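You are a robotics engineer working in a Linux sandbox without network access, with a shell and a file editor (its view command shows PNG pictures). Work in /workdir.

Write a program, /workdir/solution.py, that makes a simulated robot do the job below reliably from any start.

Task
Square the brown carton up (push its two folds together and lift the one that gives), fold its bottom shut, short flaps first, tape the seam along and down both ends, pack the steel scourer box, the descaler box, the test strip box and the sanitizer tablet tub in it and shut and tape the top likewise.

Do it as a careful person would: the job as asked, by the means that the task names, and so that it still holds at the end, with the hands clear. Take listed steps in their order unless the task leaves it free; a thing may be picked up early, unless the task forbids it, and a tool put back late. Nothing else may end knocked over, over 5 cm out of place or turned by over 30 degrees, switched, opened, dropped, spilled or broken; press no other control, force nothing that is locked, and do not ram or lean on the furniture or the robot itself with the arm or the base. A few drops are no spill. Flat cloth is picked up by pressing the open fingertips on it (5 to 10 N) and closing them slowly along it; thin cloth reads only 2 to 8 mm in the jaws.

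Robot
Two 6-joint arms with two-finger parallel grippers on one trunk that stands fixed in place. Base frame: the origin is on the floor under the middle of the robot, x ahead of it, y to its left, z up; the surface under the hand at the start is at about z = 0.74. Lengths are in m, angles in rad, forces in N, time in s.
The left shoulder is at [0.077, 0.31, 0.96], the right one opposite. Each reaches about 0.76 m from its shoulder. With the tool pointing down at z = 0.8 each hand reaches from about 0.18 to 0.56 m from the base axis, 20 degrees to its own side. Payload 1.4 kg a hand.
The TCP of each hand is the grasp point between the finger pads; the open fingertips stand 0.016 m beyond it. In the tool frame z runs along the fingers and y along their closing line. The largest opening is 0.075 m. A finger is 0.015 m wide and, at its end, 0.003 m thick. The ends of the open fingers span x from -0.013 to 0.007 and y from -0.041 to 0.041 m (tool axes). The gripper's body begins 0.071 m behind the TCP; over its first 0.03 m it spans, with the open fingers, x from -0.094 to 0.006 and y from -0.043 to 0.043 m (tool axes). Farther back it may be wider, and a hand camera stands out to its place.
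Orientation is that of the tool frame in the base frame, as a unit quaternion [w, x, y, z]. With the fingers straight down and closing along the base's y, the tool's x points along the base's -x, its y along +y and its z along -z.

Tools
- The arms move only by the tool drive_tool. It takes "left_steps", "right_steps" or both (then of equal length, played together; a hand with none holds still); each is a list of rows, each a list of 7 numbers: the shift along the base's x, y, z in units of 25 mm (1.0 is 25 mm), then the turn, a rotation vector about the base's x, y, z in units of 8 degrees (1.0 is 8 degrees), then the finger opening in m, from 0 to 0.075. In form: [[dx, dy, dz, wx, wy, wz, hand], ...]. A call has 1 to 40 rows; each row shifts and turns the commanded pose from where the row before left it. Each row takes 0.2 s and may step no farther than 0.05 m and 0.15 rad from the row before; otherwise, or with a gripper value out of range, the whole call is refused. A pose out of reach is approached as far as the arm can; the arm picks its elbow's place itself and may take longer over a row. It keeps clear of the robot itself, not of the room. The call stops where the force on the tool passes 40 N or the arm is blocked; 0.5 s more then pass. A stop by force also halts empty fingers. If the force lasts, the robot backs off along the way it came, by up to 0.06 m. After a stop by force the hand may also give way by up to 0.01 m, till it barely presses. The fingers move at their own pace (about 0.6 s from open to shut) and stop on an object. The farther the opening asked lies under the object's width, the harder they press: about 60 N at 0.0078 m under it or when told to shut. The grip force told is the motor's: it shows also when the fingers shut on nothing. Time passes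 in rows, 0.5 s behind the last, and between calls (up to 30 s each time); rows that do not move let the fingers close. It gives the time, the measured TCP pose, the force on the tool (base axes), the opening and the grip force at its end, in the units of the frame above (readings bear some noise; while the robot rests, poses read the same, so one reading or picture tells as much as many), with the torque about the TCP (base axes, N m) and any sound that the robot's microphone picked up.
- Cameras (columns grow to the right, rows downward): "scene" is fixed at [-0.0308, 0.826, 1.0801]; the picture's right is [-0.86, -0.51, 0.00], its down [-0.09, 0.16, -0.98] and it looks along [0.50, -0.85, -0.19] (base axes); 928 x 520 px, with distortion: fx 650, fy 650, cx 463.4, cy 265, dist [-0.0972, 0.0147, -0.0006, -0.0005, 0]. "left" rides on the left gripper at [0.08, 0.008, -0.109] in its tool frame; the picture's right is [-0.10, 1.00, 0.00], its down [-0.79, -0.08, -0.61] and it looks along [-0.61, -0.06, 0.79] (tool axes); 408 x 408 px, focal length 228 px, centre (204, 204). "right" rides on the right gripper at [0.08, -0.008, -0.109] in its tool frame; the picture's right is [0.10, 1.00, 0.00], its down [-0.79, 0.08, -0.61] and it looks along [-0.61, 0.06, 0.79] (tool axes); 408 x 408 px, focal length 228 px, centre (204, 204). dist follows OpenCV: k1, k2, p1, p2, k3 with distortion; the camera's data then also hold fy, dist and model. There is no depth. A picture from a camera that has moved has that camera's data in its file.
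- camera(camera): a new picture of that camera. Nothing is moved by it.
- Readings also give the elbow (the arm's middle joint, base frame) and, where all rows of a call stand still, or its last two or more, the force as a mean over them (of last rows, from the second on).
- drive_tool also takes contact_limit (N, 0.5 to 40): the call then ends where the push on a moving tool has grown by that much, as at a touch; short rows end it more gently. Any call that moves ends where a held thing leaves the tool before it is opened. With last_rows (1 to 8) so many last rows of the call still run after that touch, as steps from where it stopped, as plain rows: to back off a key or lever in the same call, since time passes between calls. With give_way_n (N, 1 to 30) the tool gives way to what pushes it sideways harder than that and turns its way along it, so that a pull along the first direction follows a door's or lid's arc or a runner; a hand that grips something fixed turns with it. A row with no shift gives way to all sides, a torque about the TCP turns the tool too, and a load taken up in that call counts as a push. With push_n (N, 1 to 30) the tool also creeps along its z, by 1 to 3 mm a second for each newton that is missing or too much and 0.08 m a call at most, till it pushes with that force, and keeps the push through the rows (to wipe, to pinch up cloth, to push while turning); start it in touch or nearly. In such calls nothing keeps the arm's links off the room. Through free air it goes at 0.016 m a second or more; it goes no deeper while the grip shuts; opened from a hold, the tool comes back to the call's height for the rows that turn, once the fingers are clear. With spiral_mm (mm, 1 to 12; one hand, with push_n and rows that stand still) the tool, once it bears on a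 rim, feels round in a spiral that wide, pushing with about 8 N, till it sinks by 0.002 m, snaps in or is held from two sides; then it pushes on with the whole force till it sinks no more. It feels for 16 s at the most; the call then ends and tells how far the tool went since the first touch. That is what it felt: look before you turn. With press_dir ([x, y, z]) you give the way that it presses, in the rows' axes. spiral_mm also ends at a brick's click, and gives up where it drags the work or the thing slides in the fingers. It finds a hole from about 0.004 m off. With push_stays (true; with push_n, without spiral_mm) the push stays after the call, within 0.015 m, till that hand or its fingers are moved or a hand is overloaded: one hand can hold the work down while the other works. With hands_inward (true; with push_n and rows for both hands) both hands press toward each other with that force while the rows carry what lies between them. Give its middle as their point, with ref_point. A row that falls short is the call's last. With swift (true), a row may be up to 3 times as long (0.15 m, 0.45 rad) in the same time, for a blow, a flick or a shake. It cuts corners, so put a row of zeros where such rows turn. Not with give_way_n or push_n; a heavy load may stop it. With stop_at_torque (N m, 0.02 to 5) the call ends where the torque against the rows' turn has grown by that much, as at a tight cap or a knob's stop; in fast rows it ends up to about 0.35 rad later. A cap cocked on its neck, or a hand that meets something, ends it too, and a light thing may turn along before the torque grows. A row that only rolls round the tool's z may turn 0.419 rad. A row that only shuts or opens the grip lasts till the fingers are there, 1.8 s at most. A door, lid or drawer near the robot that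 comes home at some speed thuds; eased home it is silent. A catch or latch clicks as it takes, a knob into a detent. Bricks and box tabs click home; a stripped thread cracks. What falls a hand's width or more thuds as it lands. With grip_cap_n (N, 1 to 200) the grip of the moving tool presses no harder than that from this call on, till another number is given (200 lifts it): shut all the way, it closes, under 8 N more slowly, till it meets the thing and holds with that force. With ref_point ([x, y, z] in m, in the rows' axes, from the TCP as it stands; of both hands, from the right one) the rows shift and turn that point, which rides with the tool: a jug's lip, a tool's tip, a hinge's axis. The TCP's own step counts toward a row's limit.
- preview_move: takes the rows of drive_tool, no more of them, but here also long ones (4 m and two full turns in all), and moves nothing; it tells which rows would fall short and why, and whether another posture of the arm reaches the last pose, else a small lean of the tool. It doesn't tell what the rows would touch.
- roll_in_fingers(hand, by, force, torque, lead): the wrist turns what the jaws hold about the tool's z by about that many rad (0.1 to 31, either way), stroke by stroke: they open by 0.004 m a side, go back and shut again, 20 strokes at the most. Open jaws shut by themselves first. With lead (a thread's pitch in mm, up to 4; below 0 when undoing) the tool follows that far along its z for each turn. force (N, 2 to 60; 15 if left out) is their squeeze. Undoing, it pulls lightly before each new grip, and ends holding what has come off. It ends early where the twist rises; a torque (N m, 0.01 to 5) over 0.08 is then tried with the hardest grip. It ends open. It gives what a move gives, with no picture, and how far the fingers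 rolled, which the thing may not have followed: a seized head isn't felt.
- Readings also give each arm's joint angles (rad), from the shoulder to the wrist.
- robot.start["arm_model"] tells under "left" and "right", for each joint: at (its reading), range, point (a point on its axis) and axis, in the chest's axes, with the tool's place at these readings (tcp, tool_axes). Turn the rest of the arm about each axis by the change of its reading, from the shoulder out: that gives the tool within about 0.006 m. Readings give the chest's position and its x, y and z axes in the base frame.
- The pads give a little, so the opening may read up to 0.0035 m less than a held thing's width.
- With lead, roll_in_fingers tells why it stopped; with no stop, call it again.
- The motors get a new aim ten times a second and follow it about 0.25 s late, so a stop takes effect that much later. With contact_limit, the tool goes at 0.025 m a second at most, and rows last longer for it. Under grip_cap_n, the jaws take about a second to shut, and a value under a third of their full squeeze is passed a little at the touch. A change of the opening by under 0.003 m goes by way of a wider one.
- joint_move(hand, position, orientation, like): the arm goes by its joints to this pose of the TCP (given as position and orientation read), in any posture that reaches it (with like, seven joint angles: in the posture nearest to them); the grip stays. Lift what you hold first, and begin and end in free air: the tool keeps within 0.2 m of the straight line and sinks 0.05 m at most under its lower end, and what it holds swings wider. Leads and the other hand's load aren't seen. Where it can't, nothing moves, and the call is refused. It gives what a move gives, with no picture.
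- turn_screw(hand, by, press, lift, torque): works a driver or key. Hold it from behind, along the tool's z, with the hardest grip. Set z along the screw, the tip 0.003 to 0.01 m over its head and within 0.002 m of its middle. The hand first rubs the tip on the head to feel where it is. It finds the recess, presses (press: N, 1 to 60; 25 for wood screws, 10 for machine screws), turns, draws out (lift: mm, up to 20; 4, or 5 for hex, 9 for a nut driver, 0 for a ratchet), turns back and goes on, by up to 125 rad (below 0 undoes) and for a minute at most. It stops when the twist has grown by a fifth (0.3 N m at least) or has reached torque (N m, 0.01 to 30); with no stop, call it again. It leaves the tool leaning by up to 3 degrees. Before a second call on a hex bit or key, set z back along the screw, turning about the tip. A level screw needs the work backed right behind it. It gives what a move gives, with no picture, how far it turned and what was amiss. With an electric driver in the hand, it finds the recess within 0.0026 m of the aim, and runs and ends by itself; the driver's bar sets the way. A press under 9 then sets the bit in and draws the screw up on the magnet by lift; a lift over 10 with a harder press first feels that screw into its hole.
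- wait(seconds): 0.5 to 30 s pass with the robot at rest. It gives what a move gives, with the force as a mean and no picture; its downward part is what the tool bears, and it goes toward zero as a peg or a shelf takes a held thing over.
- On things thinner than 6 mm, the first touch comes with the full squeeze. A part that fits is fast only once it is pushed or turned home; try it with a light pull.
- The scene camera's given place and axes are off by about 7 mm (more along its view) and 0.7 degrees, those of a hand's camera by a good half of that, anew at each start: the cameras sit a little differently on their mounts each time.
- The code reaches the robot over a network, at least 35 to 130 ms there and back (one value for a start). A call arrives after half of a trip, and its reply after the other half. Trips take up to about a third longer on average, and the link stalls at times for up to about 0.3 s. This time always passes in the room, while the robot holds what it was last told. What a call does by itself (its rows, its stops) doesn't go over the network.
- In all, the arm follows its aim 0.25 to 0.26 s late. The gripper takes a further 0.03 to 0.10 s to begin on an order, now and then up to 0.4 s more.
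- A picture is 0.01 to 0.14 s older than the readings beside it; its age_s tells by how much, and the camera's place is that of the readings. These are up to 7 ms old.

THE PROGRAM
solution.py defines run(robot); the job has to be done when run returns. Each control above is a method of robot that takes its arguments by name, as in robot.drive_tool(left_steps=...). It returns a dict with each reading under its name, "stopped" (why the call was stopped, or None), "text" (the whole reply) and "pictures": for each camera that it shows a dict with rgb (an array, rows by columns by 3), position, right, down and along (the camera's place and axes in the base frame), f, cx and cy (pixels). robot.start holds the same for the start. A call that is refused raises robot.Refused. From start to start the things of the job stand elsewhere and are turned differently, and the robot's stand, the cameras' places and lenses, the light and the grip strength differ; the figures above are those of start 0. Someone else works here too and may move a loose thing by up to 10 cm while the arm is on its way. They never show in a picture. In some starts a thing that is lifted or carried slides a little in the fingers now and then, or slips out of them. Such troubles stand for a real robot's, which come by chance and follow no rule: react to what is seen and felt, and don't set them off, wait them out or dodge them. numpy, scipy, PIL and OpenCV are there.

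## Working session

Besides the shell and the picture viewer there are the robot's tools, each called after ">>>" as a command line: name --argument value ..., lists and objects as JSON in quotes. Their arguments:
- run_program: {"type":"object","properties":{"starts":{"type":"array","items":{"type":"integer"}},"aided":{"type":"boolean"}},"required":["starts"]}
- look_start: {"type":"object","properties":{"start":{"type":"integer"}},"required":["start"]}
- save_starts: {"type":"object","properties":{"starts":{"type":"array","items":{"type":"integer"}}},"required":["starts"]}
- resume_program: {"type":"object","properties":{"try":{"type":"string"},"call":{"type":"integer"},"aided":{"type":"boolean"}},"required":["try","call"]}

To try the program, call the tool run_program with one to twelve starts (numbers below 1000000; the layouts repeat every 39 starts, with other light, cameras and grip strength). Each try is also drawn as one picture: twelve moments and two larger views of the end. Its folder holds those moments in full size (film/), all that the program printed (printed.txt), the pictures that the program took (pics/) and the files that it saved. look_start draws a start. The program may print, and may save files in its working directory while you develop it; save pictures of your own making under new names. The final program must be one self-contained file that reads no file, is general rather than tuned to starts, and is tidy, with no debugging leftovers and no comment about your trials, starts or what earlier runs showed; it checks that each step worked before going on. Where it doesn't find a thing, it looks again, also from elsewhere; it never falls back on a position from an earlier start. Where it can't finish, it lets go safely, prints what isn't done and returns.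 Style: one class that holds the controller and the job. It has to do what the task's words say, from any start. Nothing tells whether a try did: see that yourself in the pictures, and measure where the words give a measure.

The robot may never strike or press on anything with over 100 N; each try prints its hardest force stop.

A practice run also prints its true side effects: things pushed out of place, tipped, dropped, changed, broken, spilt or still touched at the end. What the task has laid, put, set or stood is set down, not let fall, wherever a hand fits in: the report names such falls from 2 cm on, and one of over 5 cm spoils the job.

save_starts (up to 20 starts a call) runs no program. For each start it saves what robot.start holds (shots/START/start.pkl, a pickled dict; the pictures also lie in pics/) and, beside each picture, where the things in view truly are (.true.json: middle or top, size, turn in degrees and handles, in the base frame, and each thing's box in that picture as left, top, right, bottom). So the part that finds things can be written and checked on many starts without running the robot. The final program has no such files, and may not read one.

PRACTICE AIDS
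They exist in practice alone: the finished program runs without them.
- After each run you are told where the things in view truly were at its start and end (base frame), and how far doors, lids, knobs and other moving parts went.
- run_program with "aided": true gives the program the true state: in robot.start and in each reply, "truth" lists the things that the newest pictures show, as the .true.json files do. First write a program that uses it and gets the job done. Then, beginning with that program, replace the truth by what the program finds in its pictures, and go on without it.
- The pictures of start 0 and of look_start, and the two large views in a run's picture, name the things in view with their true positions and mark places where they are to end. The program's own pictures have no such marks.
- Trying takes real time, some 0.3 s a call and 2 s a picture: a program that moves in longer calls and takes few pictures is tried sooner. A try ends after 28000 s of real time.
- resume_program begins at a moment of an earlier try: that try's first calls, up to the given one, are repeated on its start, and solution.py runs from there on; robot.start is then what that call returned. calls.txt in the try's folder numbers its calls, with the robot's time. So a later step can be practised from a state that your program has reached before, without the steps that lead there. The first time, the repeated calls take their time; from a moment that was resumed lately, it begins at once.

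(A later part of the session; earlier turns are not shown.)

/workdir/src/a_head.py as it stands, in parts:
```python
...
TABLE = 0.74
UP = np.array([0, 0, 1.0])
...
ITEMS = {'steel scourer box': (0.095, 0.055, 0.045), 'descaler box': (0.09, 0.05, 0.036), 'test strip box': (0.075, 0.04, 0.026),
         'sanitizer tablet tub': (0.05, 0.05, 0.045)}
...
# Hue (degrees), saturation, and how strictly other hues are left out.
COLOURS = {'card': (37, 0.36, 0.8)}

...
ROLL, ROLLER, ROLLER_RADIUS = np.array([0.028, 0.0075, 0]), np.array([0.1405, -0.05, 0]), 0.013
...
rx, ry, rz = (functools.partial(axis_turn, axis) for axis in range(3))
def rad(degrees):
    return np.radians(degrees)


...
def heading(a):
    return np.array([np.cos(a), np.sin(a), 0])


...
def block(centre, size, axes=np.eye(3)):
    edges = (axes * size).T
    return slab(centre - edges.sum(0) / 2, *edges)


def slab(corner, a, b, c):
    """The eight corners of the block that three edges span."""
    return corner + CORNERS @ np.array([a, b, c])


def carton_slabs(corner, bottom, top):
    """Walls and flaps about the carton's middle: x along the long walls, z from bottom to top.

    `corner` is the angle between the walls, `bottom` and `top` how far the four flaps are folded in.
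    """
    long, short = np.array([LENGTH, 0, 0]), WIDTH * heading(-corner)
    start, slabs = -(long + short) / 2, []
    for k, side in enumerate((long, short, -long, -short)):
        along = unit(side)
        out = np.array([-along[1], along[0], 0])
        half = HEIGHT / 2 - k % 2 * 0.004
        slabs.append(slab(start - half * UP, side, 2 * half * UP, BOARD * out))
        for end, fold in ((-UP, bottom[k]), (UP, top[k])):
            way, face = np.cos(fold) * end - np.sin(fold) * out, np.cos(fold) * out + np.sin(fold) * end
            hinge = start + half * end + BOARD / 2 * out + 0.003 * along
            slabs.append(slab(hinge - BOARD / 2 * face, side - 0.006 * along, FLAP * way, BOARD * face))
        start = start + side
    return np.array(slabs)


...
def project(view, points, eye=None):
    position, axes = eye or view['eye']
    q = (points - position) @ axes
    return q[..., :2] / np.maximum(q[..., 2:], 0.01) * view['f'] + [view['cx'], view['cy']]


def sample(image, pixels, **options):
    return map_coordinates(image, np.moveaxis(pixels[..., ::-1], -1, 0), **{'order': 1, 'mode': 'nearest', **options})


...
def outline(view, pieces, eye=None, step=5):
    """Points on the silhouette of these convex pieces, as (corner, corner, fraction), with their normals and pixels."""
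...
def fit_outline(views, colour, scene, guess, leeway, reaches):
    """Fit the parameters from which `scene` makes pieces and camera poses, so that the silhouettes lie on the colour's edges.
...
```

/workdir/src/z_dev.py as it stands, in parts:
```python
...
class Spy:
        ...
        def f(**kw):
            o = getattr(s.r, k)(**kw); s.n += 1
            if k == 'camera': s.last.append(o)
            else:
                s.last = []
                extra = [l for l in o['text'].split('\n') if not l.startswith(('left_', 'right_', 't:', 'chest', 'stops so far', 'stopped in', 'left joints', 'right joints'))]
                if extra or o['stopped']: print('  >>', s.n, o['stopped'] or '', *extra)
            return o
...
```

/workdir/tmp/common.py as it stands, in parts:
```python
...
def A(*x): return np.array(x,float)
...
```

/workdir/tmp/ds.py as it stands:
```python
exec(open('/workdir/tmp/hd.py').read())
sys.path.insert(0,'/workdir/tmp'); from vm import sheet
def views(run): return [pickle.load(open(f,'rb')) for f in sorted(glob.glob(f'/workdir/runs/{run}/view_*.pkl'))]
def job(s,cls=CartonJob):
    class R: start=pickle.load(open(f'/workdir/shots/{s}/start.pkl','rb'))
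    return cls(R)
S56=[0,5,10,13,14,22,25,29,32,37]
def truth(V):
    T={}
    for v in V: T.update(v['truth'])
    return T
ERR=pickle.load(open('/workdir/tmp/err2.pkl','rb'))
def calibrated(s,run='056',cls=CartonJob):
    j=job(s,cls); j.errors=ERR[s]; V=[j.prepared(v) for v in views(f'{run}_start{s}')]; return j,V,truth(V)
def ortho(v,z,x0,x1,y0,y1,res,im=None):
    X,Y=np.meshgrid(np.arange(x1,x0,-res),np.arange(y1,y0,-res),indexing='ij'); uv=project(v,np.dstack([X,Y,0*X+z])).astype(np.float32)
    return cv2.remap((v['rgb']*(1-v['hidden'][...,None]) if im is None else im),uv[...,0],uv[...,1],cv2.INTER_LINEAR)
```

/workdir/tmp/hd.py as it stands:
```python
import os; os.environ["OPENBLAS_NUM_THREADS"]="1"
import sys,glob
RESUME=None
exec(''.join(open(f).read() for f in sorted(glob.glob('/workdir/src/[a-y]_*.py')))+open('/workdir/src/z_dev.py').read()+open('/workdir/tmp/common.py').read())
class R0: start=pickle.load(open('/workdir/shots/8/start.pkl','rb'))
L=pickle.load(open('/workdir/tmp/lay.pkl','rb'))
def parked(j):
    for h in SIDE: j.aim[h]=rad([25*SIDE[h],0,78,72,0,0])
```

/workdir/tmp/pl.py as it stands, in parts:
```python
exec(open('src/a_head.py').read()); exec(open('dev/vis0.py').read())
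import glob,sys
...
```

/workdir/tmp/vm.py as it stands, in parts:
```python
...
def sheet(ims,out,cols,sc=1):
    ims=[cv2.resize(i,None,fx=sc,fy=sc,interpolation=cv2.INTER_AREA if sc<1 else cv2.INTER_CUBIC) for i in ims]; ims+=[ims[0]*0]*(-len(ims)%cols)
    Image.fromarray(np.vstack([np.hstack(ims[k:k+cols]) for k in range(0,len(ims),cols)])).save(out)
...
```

View /workdir/tmp/m.png

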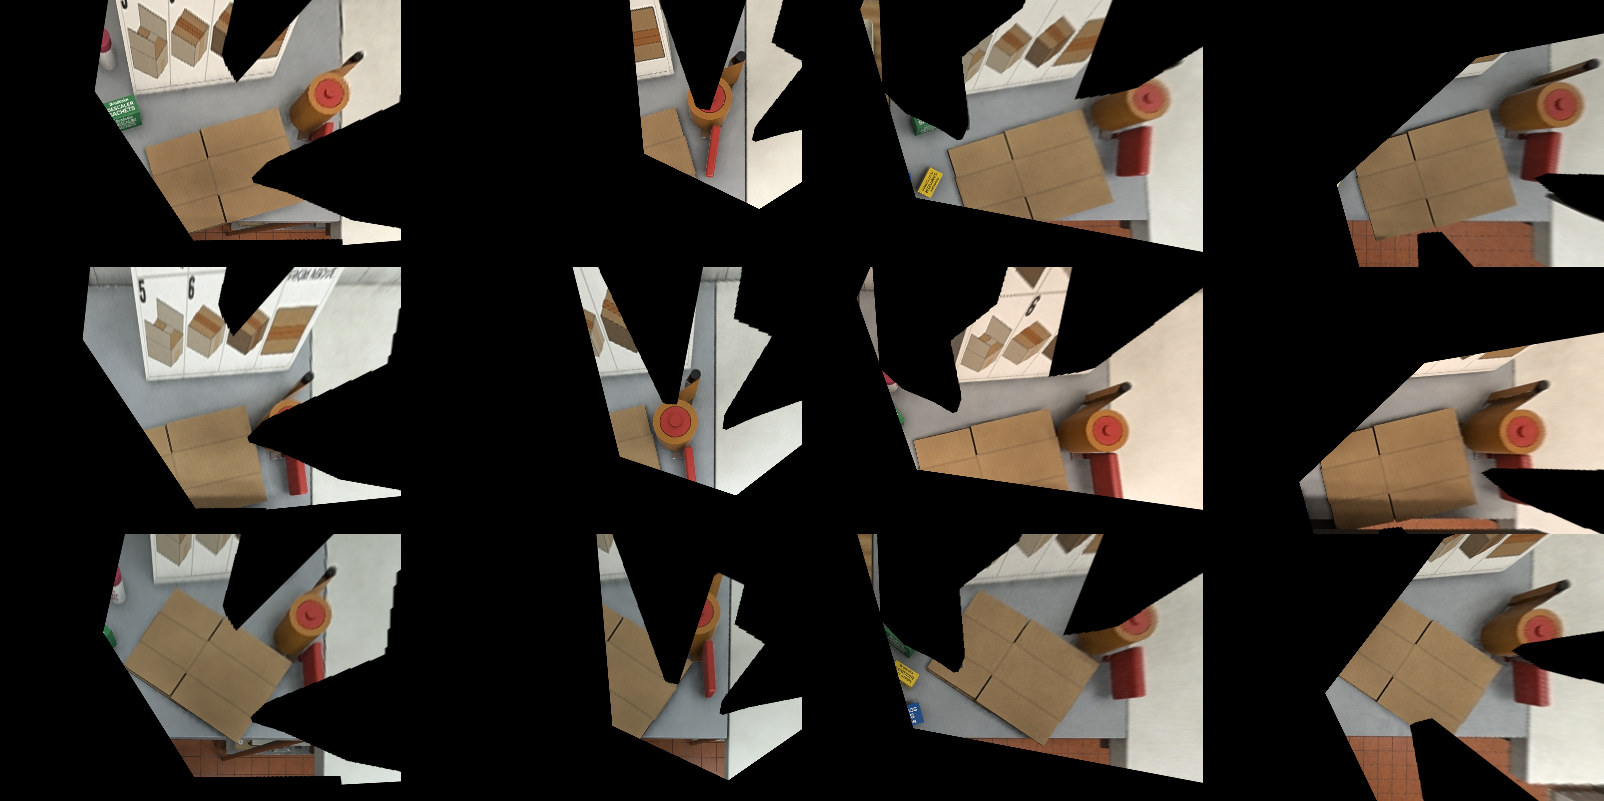

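View /workdir/tmp/m2.png

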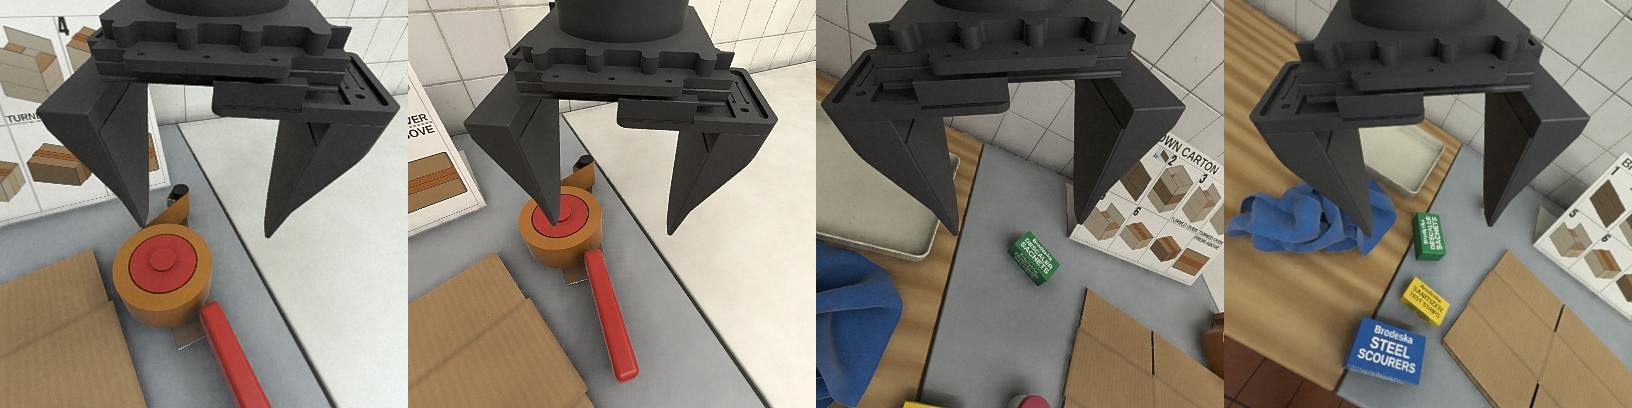

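```bash
cd /workdir && python3 - <<'E'
s=open('src/a_head.py').read()
s=s.replace("COLOURS = {'card': (37, 0.36, 0.8)}","COLOURS = {'card': (35, 0.36, 0.8), 'gun': (2, 0.8, 1.6), **dict(zip(ITEMS, ((218, 0.45, 1), (134, 0.25, 0.7), (49, 0.75, 1.5), (-10, 0.6, 1.6))))}")
s=s.replace('''def carton_slabs(''','''def drum(centre, radius, height):
    return np.array([centre + radius * heading(a) + z * UP for a in np.arange(16) * np.pi / 8 for z in (-height / 2, height / 2)])


def carton_slabs(''')
open('src/a_head.py','w').write(s)
E
cat > tmp/geo.py <<'E'
exec(open('/workdir/tmp/ds.py').read())
np.set_printoptions(precision=4)
def fit(V,c,shape,g,lee,re=(8,4,3,2)): return fit_outline(V,c,lambda x:(shape(*x),[v['eye'] for v in V]),g,lee,re)
for s in S56[:7]:
    j,V,T=calibrated(s); g=T['red tape gun']; VR=[v for v in V if v['hand']=='right']
    def gun(x,y,yaw,r,z,hx,hy,hl,hw,hh): return [p@rz(yaw).T+[x,y,.769] for p in (drum(ROLL+z*UP,r,.001),block(A(hx,hy,0),(hl,hw,hh)))]
    g0=A(*g['centre'][:2],rad(g['yaw']),.036,.026,-.094,-.017,.12,.02,.03)
    x,_,n,m=fit(VR,'gun',gun,g0,[.005,.005,.003]+[.004]*7); print(s,'gun',x[:3]-g0[:3],x[3:],n,m)
for s in S56[:7]:
    j,V,T=calibrated(s); t=T['sanitizer tablet tub']['centre']
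    x,_,n,m=fit([v for v in V if v['hand']=='left'],'sanitizer tablet tub',lambda x,y,r,z,h:[drum(A(x,y,z),r,h)],[*t[:2],.025,.779,.012],[.005,.005,.003,.004,.004]); print(s,'tub',x[:2]-t[:2],x[2:],n,m)
def paper(v,c,yaw):
    ring=np.array([c+.17*heading(yaw+np.pi/2)*k+a*heading(yaw) for k in (-1,1) for a in np.linspace(-.2,.2,20)]); px=project(v,ring); g=v['rgb'].min(2).astype(float)
    ok=(sample(v['hidden'],px,order=0,mode='constant',cval=1)==0)&(np.abs(sample(v['chroma'],px))<.1)
    return np.median(sample(g,px)[ok]) if ok.sum()>3 else np.nan
for s in S56:
    j,V,T=calibrated(s); b=np.array([paper(v,A(*L[s]['m'][:2],TABLE),rad(L[s]['yaw'])) for v in V]); print(s,b.round())
    if 'carton leaflet' not in T: continue
    t=T['carton leaflet']
    for v in V: v['paper']=np.clip((v['rgb'].min(2)/np.nanmedian(b[[w['hand']==v['hand'] for w in V]])-1.05)/.4,0,1.2)
    def leaf(x,y,yaw,w,lean): return [slab(A(-w/2,0,0),A(w,0,0),A(0,.27*lean,.265),A(0,.001,0))@rz(yaw).T+[x,y,TABLE]]
    c=A(*t['centre'])-.0965*heading(rad(t['yaw']+90)); g0=A(*c[:2],rad(t['yaw']),.42,.5); x,_,n,m=fit(V,'paper',leaf,g0,[.02,.02,.05,.02,.2],(14,8,4,3)); print('  leaf',g0[:3],x[:3]-g0[:3],x[3:],n,m)
E
python3 tmp/geo.py
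```

```text
0 gun [ 0.0085 -0.      0.0003] [ 0.0384  0.0222 -0.0976 -0.0198  0.1247  0.0197  0.0379] 238 169
5 gun [ 0.0048 -0.0074 -0.0011] [ 0.0372  0.0229 -0.0988 -0.0181  0.1254  0.0177  0.0331] 136 107
10 gun [ 0.0105  0.0016 -0.0005] [ 0.0381  0.0237 -0.0975 -0.0194  0.1217  0.0196  0.0321] 213 160
13 gun [ 0.0129 -0.0008 -0.0003] [ 0.039   0.0241 -0.0975 -0.0208  0.1284  0.0197  0.0288] 242 193
14 gun [0.0088 0.0009 0.0012] [ 0.0369  0.0266 -0.0922 -0.0234  0.1287  0.0191  0.0288] 256 133
22 gun [ 0.0158 -0.0067 -0.0009] [ 0.0379  0.0245 -0.101  -0.0164  0.1223  0.0231  0.0241] 251 141
25 gun [ 0.01    0.0006 -0.0038] [ 0.0374  0.0232 -0.097  -0.0192  0.1294  0.0184  0.0256] 238 184
0 tub [-0.0027  0.0074] [0.0241 0.7769 0.0105] 21 15
5 tub [-0.0007 -0.0038] [0.0238 0.7808 0.0104] 22 22
10 tub [-0.0018  0.0067] [0.0247 0.7772 0.0107] 27 25
13 tub [-0.0054  0.0081] [0.0243 0.7731 0.0092] 15 15
14 tub [ 0.0001 -0.0028] [0.0234 0.7776 0.0145] 89 60
22 tub [-0.0034  0.001 ] [0.0244 0.7768 0.0087] 26 24
25 tub [-0.004   0.0077] [0.0245 0.7757 0.0091] 28 25
0 [140. 134. 124. 132. 115. 120. 115. 108. 113. 110. 111. 117.  nan 120.]
5 [149. 129. 131. 135. 138. 145. 165. 127. 144. 160. 147. 151. 142. 140.]
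10 [139. 149. 132. 124. 142. 128. 138. 126. 119. 124. 111. 112. 120. 131.]
  leaf [ 0.6266 -0.2539 -1.6232] [ 0.0095  0.0013 -0.0124] [0.4227 0.4162] 1007 519
13 [148. 156. 141. 144. 149. 143. 144. 138. 133. 137.  nan 128. 123. 138.]
  leaf [ 0.6414 -0.2084 -1.4312] [0.0085 0.0024 0.0224] [0.4233 0.5211] 891 517
14 [143. 137. 139. 136. 140.  nan 142. 129. 133.  96.  89. 136. 124. 136.]
22 [138. 151. 133. 154. 139. 137. 142. 128. 122. 139. 133. 131. 136. 133.]
  leaf [ 0.5657 -0.2447 -1.501 ] [ 0.0126 -0.0068 -0.0033] [0.4297 0.4575] 919 513
25 [140. 140. 133. 147. 131. 144. 157. 147. 134. 138. 135. 144. 141. 125.]
29 [121. 120.  98. 106. 119. 118. 125. 126. 114. 143. 130. 125. 130. 115.]
32 [124. 153. 142. 129. 130.  nan 122. 134. 115. 113. 101. 111.  nan 146.]
  leaf [ 0.5986 -0.2801 -1.5184] [ 0.0049 -0.0018 -0.0062] [0.429  0.5391] 836 419
37 [132. 136. 119. 131. 128. 118. 120. 122. 126. 109. 109. 130.  nan 125.]
```

```bash
cd /workdir && cat >> tmp/ds.py <<'E'
def draw(v,pieces,sc=3,im=None,col=(0,255,0)):
    im=cv2.resize(v['rgb'],None,fx=sc,fy=sc,interpolation=cv2.INTER_CUBIC) if im is None else im
    for p in outline(v,pieces,step=2)[2]: cv2.circle(im,tuple(((p+.5)*sc-.5).round().astype(int).tolist()),1,col,-1)
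    return im
def crop(v,im,p,r=90,sc=3):
    x,y=np.clip(project(v,p),r,408-r).astype(int); return np.ascontiguousarray(im[(y-r)*sc:(y+r)*sc,(x-r)*sc:(x+r)*sc][::-1,::-1])
E
cat > tmp/geo2.py <<'E'
exec(open('/workdir/tmp/ds.py').read())
ims=[]
for s,ks in ((22,(5,0,6)),(25,(5,2,10))):
    j,V,T=calibrated(s); g=T['red tape gun']; print(g)
    P=[p@rz(rad(g['yaw'])).T+g['centre'] for p in (drum(ROLL+.024*UP,.038,.001),block(A(-.094,-.017,0),(.12,.02,.03)),drum(ROLLER,.013,.056))]
    for k in ks: ims.append(crop(V[k],draw(V[k],P),A(*g['centre'])))
sheet(ims,'tmp/m.png',3)
E
python3 tmp/geo2.py
```

```text
{'name': 'red tape gun', 'centre': [0.359, -0.423, 0.769], 'size': [0.307, 0.125, 0.058], 'yaw': 6.0, 'tilt': 0, 'foot_top_z': [0.74, 0.798], 'handles': [[0.268, -0.45, 0.769]]}
{'name': 'red tape gun', 'centre': [0.413, -0.382, 0.769], 'size': [0.307, 0.125, 0.058], 'yaw': -3.0, 'tilt': 0, 'foot_top_z': [0.74, 0.798], 'handles': [[0.319, -0.393, 0.769]]}
```

View /workdir/tmp/m.png

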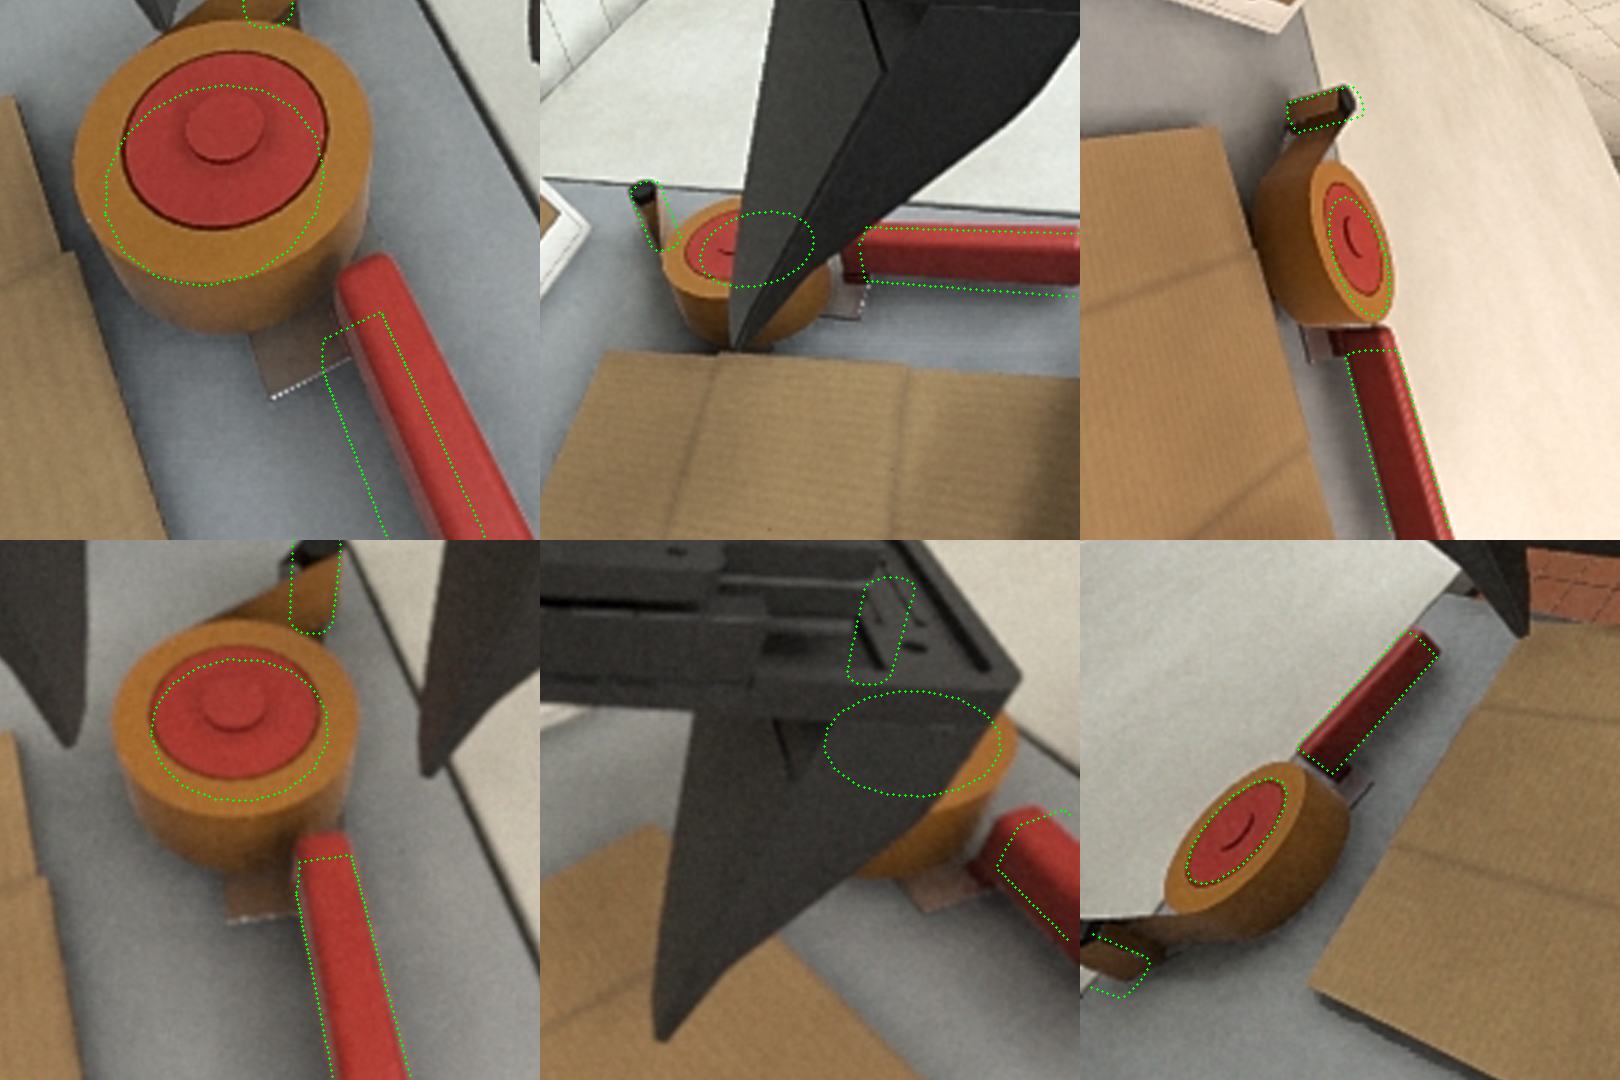

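```bash
cd /workdir && cat >> tmp/ds.py <<'E'
def fit(V,c,shape,g,lee,re=(8,4,3,2)): return fit_outline(V,c,lambda x:(shape(*x),[v['eye'] for v in V]),g,lee,re)
def untwist(s,V):
    """move the views into the true frame (takes out the common shift)"""
    t=A(*L[s]['m'][:2],rad(L[s]['yaw'])); f=fit(V[:5]+V[6:11],'card',flat_carton,t,[.01,.01,.03])[0]; R=rz(t[2]-f[2])
    for v in V: p,a=v['eye']; v['eye']=R@(p-A(*f[:2],0))+A(*t[:2],0),R@a
E
cat > tmp/geo.py <<'E'
exec(open('/workdir/tmp/ds.py').read())
np.set_printoptions(precision=4); X=[]
for s in S56:
    j,V,T=calibrated(s); untwist(s,V); g=T['red tape gun']; VR=[v for v in V if v['hand']=='right']
    def gun(x,y,z,r,hx,hy,hl,hw,hh): return [p@rz(rad(g['yaw'])).T+g['centre'] for p in (drum(A(x,y,z),r,.001),block(A(hx,hy,0),(hl,hw,hh)))]
    x,_,n,m=fit(V,'gun',gun,A(.037,.007,.024,.038,-.089,-.018,.126,.02,.03),[.004]*9); X.append(x); print(s,x,n,m)
print(np.mean(X,0))
E
python3 tmp/geo.py
```

```text
0 [ 0.0378  0.0062  0.0235  0.0382 -0.086  -0.0229  0.1273  0.0205  0.0265] 486 363
5 [ 0.0399  0.0061  0.024   0.0372 -0.0853 -0.0236  0.1279  0.0197  0.0277] 294 242
10 [ 0.0367  0.0053  0.024   0.0381 -0.0869 -0.0204  0.1276  0.0238  0.0251] 462 363
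13 [ 0.038   0.0107  0.0231  0.0371 -0.0867 -0.0202  0.1278  0.0197  0.0283] 592 372
14 [ 0.0346  0.0123  0.0255  0.036  -0.0889 -0.0185  0.1259  0.0198  0.0284] 561 345
22 [ 0.041   0.0058  0.0238  0.038  -0.0852 -0.0192  0.1293  0.0251  0.0259] 537 367
25 [ 0.0378  0.006   0.0236  0.0368 -0.0871 -0.0215  0.128   0.0183  0.027 ] 512 393
29 [ 0.0347  0.0118  0.0267  0.0369 -0.0896 -0.02    0.1269  0.025   0.0261] 461 384
32 [ 0.0352  0.0058  0.0263  0.0377 -0.0928 -0.0208  0.1252  0.0192  0.0295] 513 319
37 [ 0.0405  0.0069  0.0242  0.0389 -0.087  -0.0226  0.1267  0.0174  0.0276] 357 291
[ 0.0376  0.0077  0.0245  0.0375 -0.0875 -0.021   0.1273  0.0209  0.0272]
```

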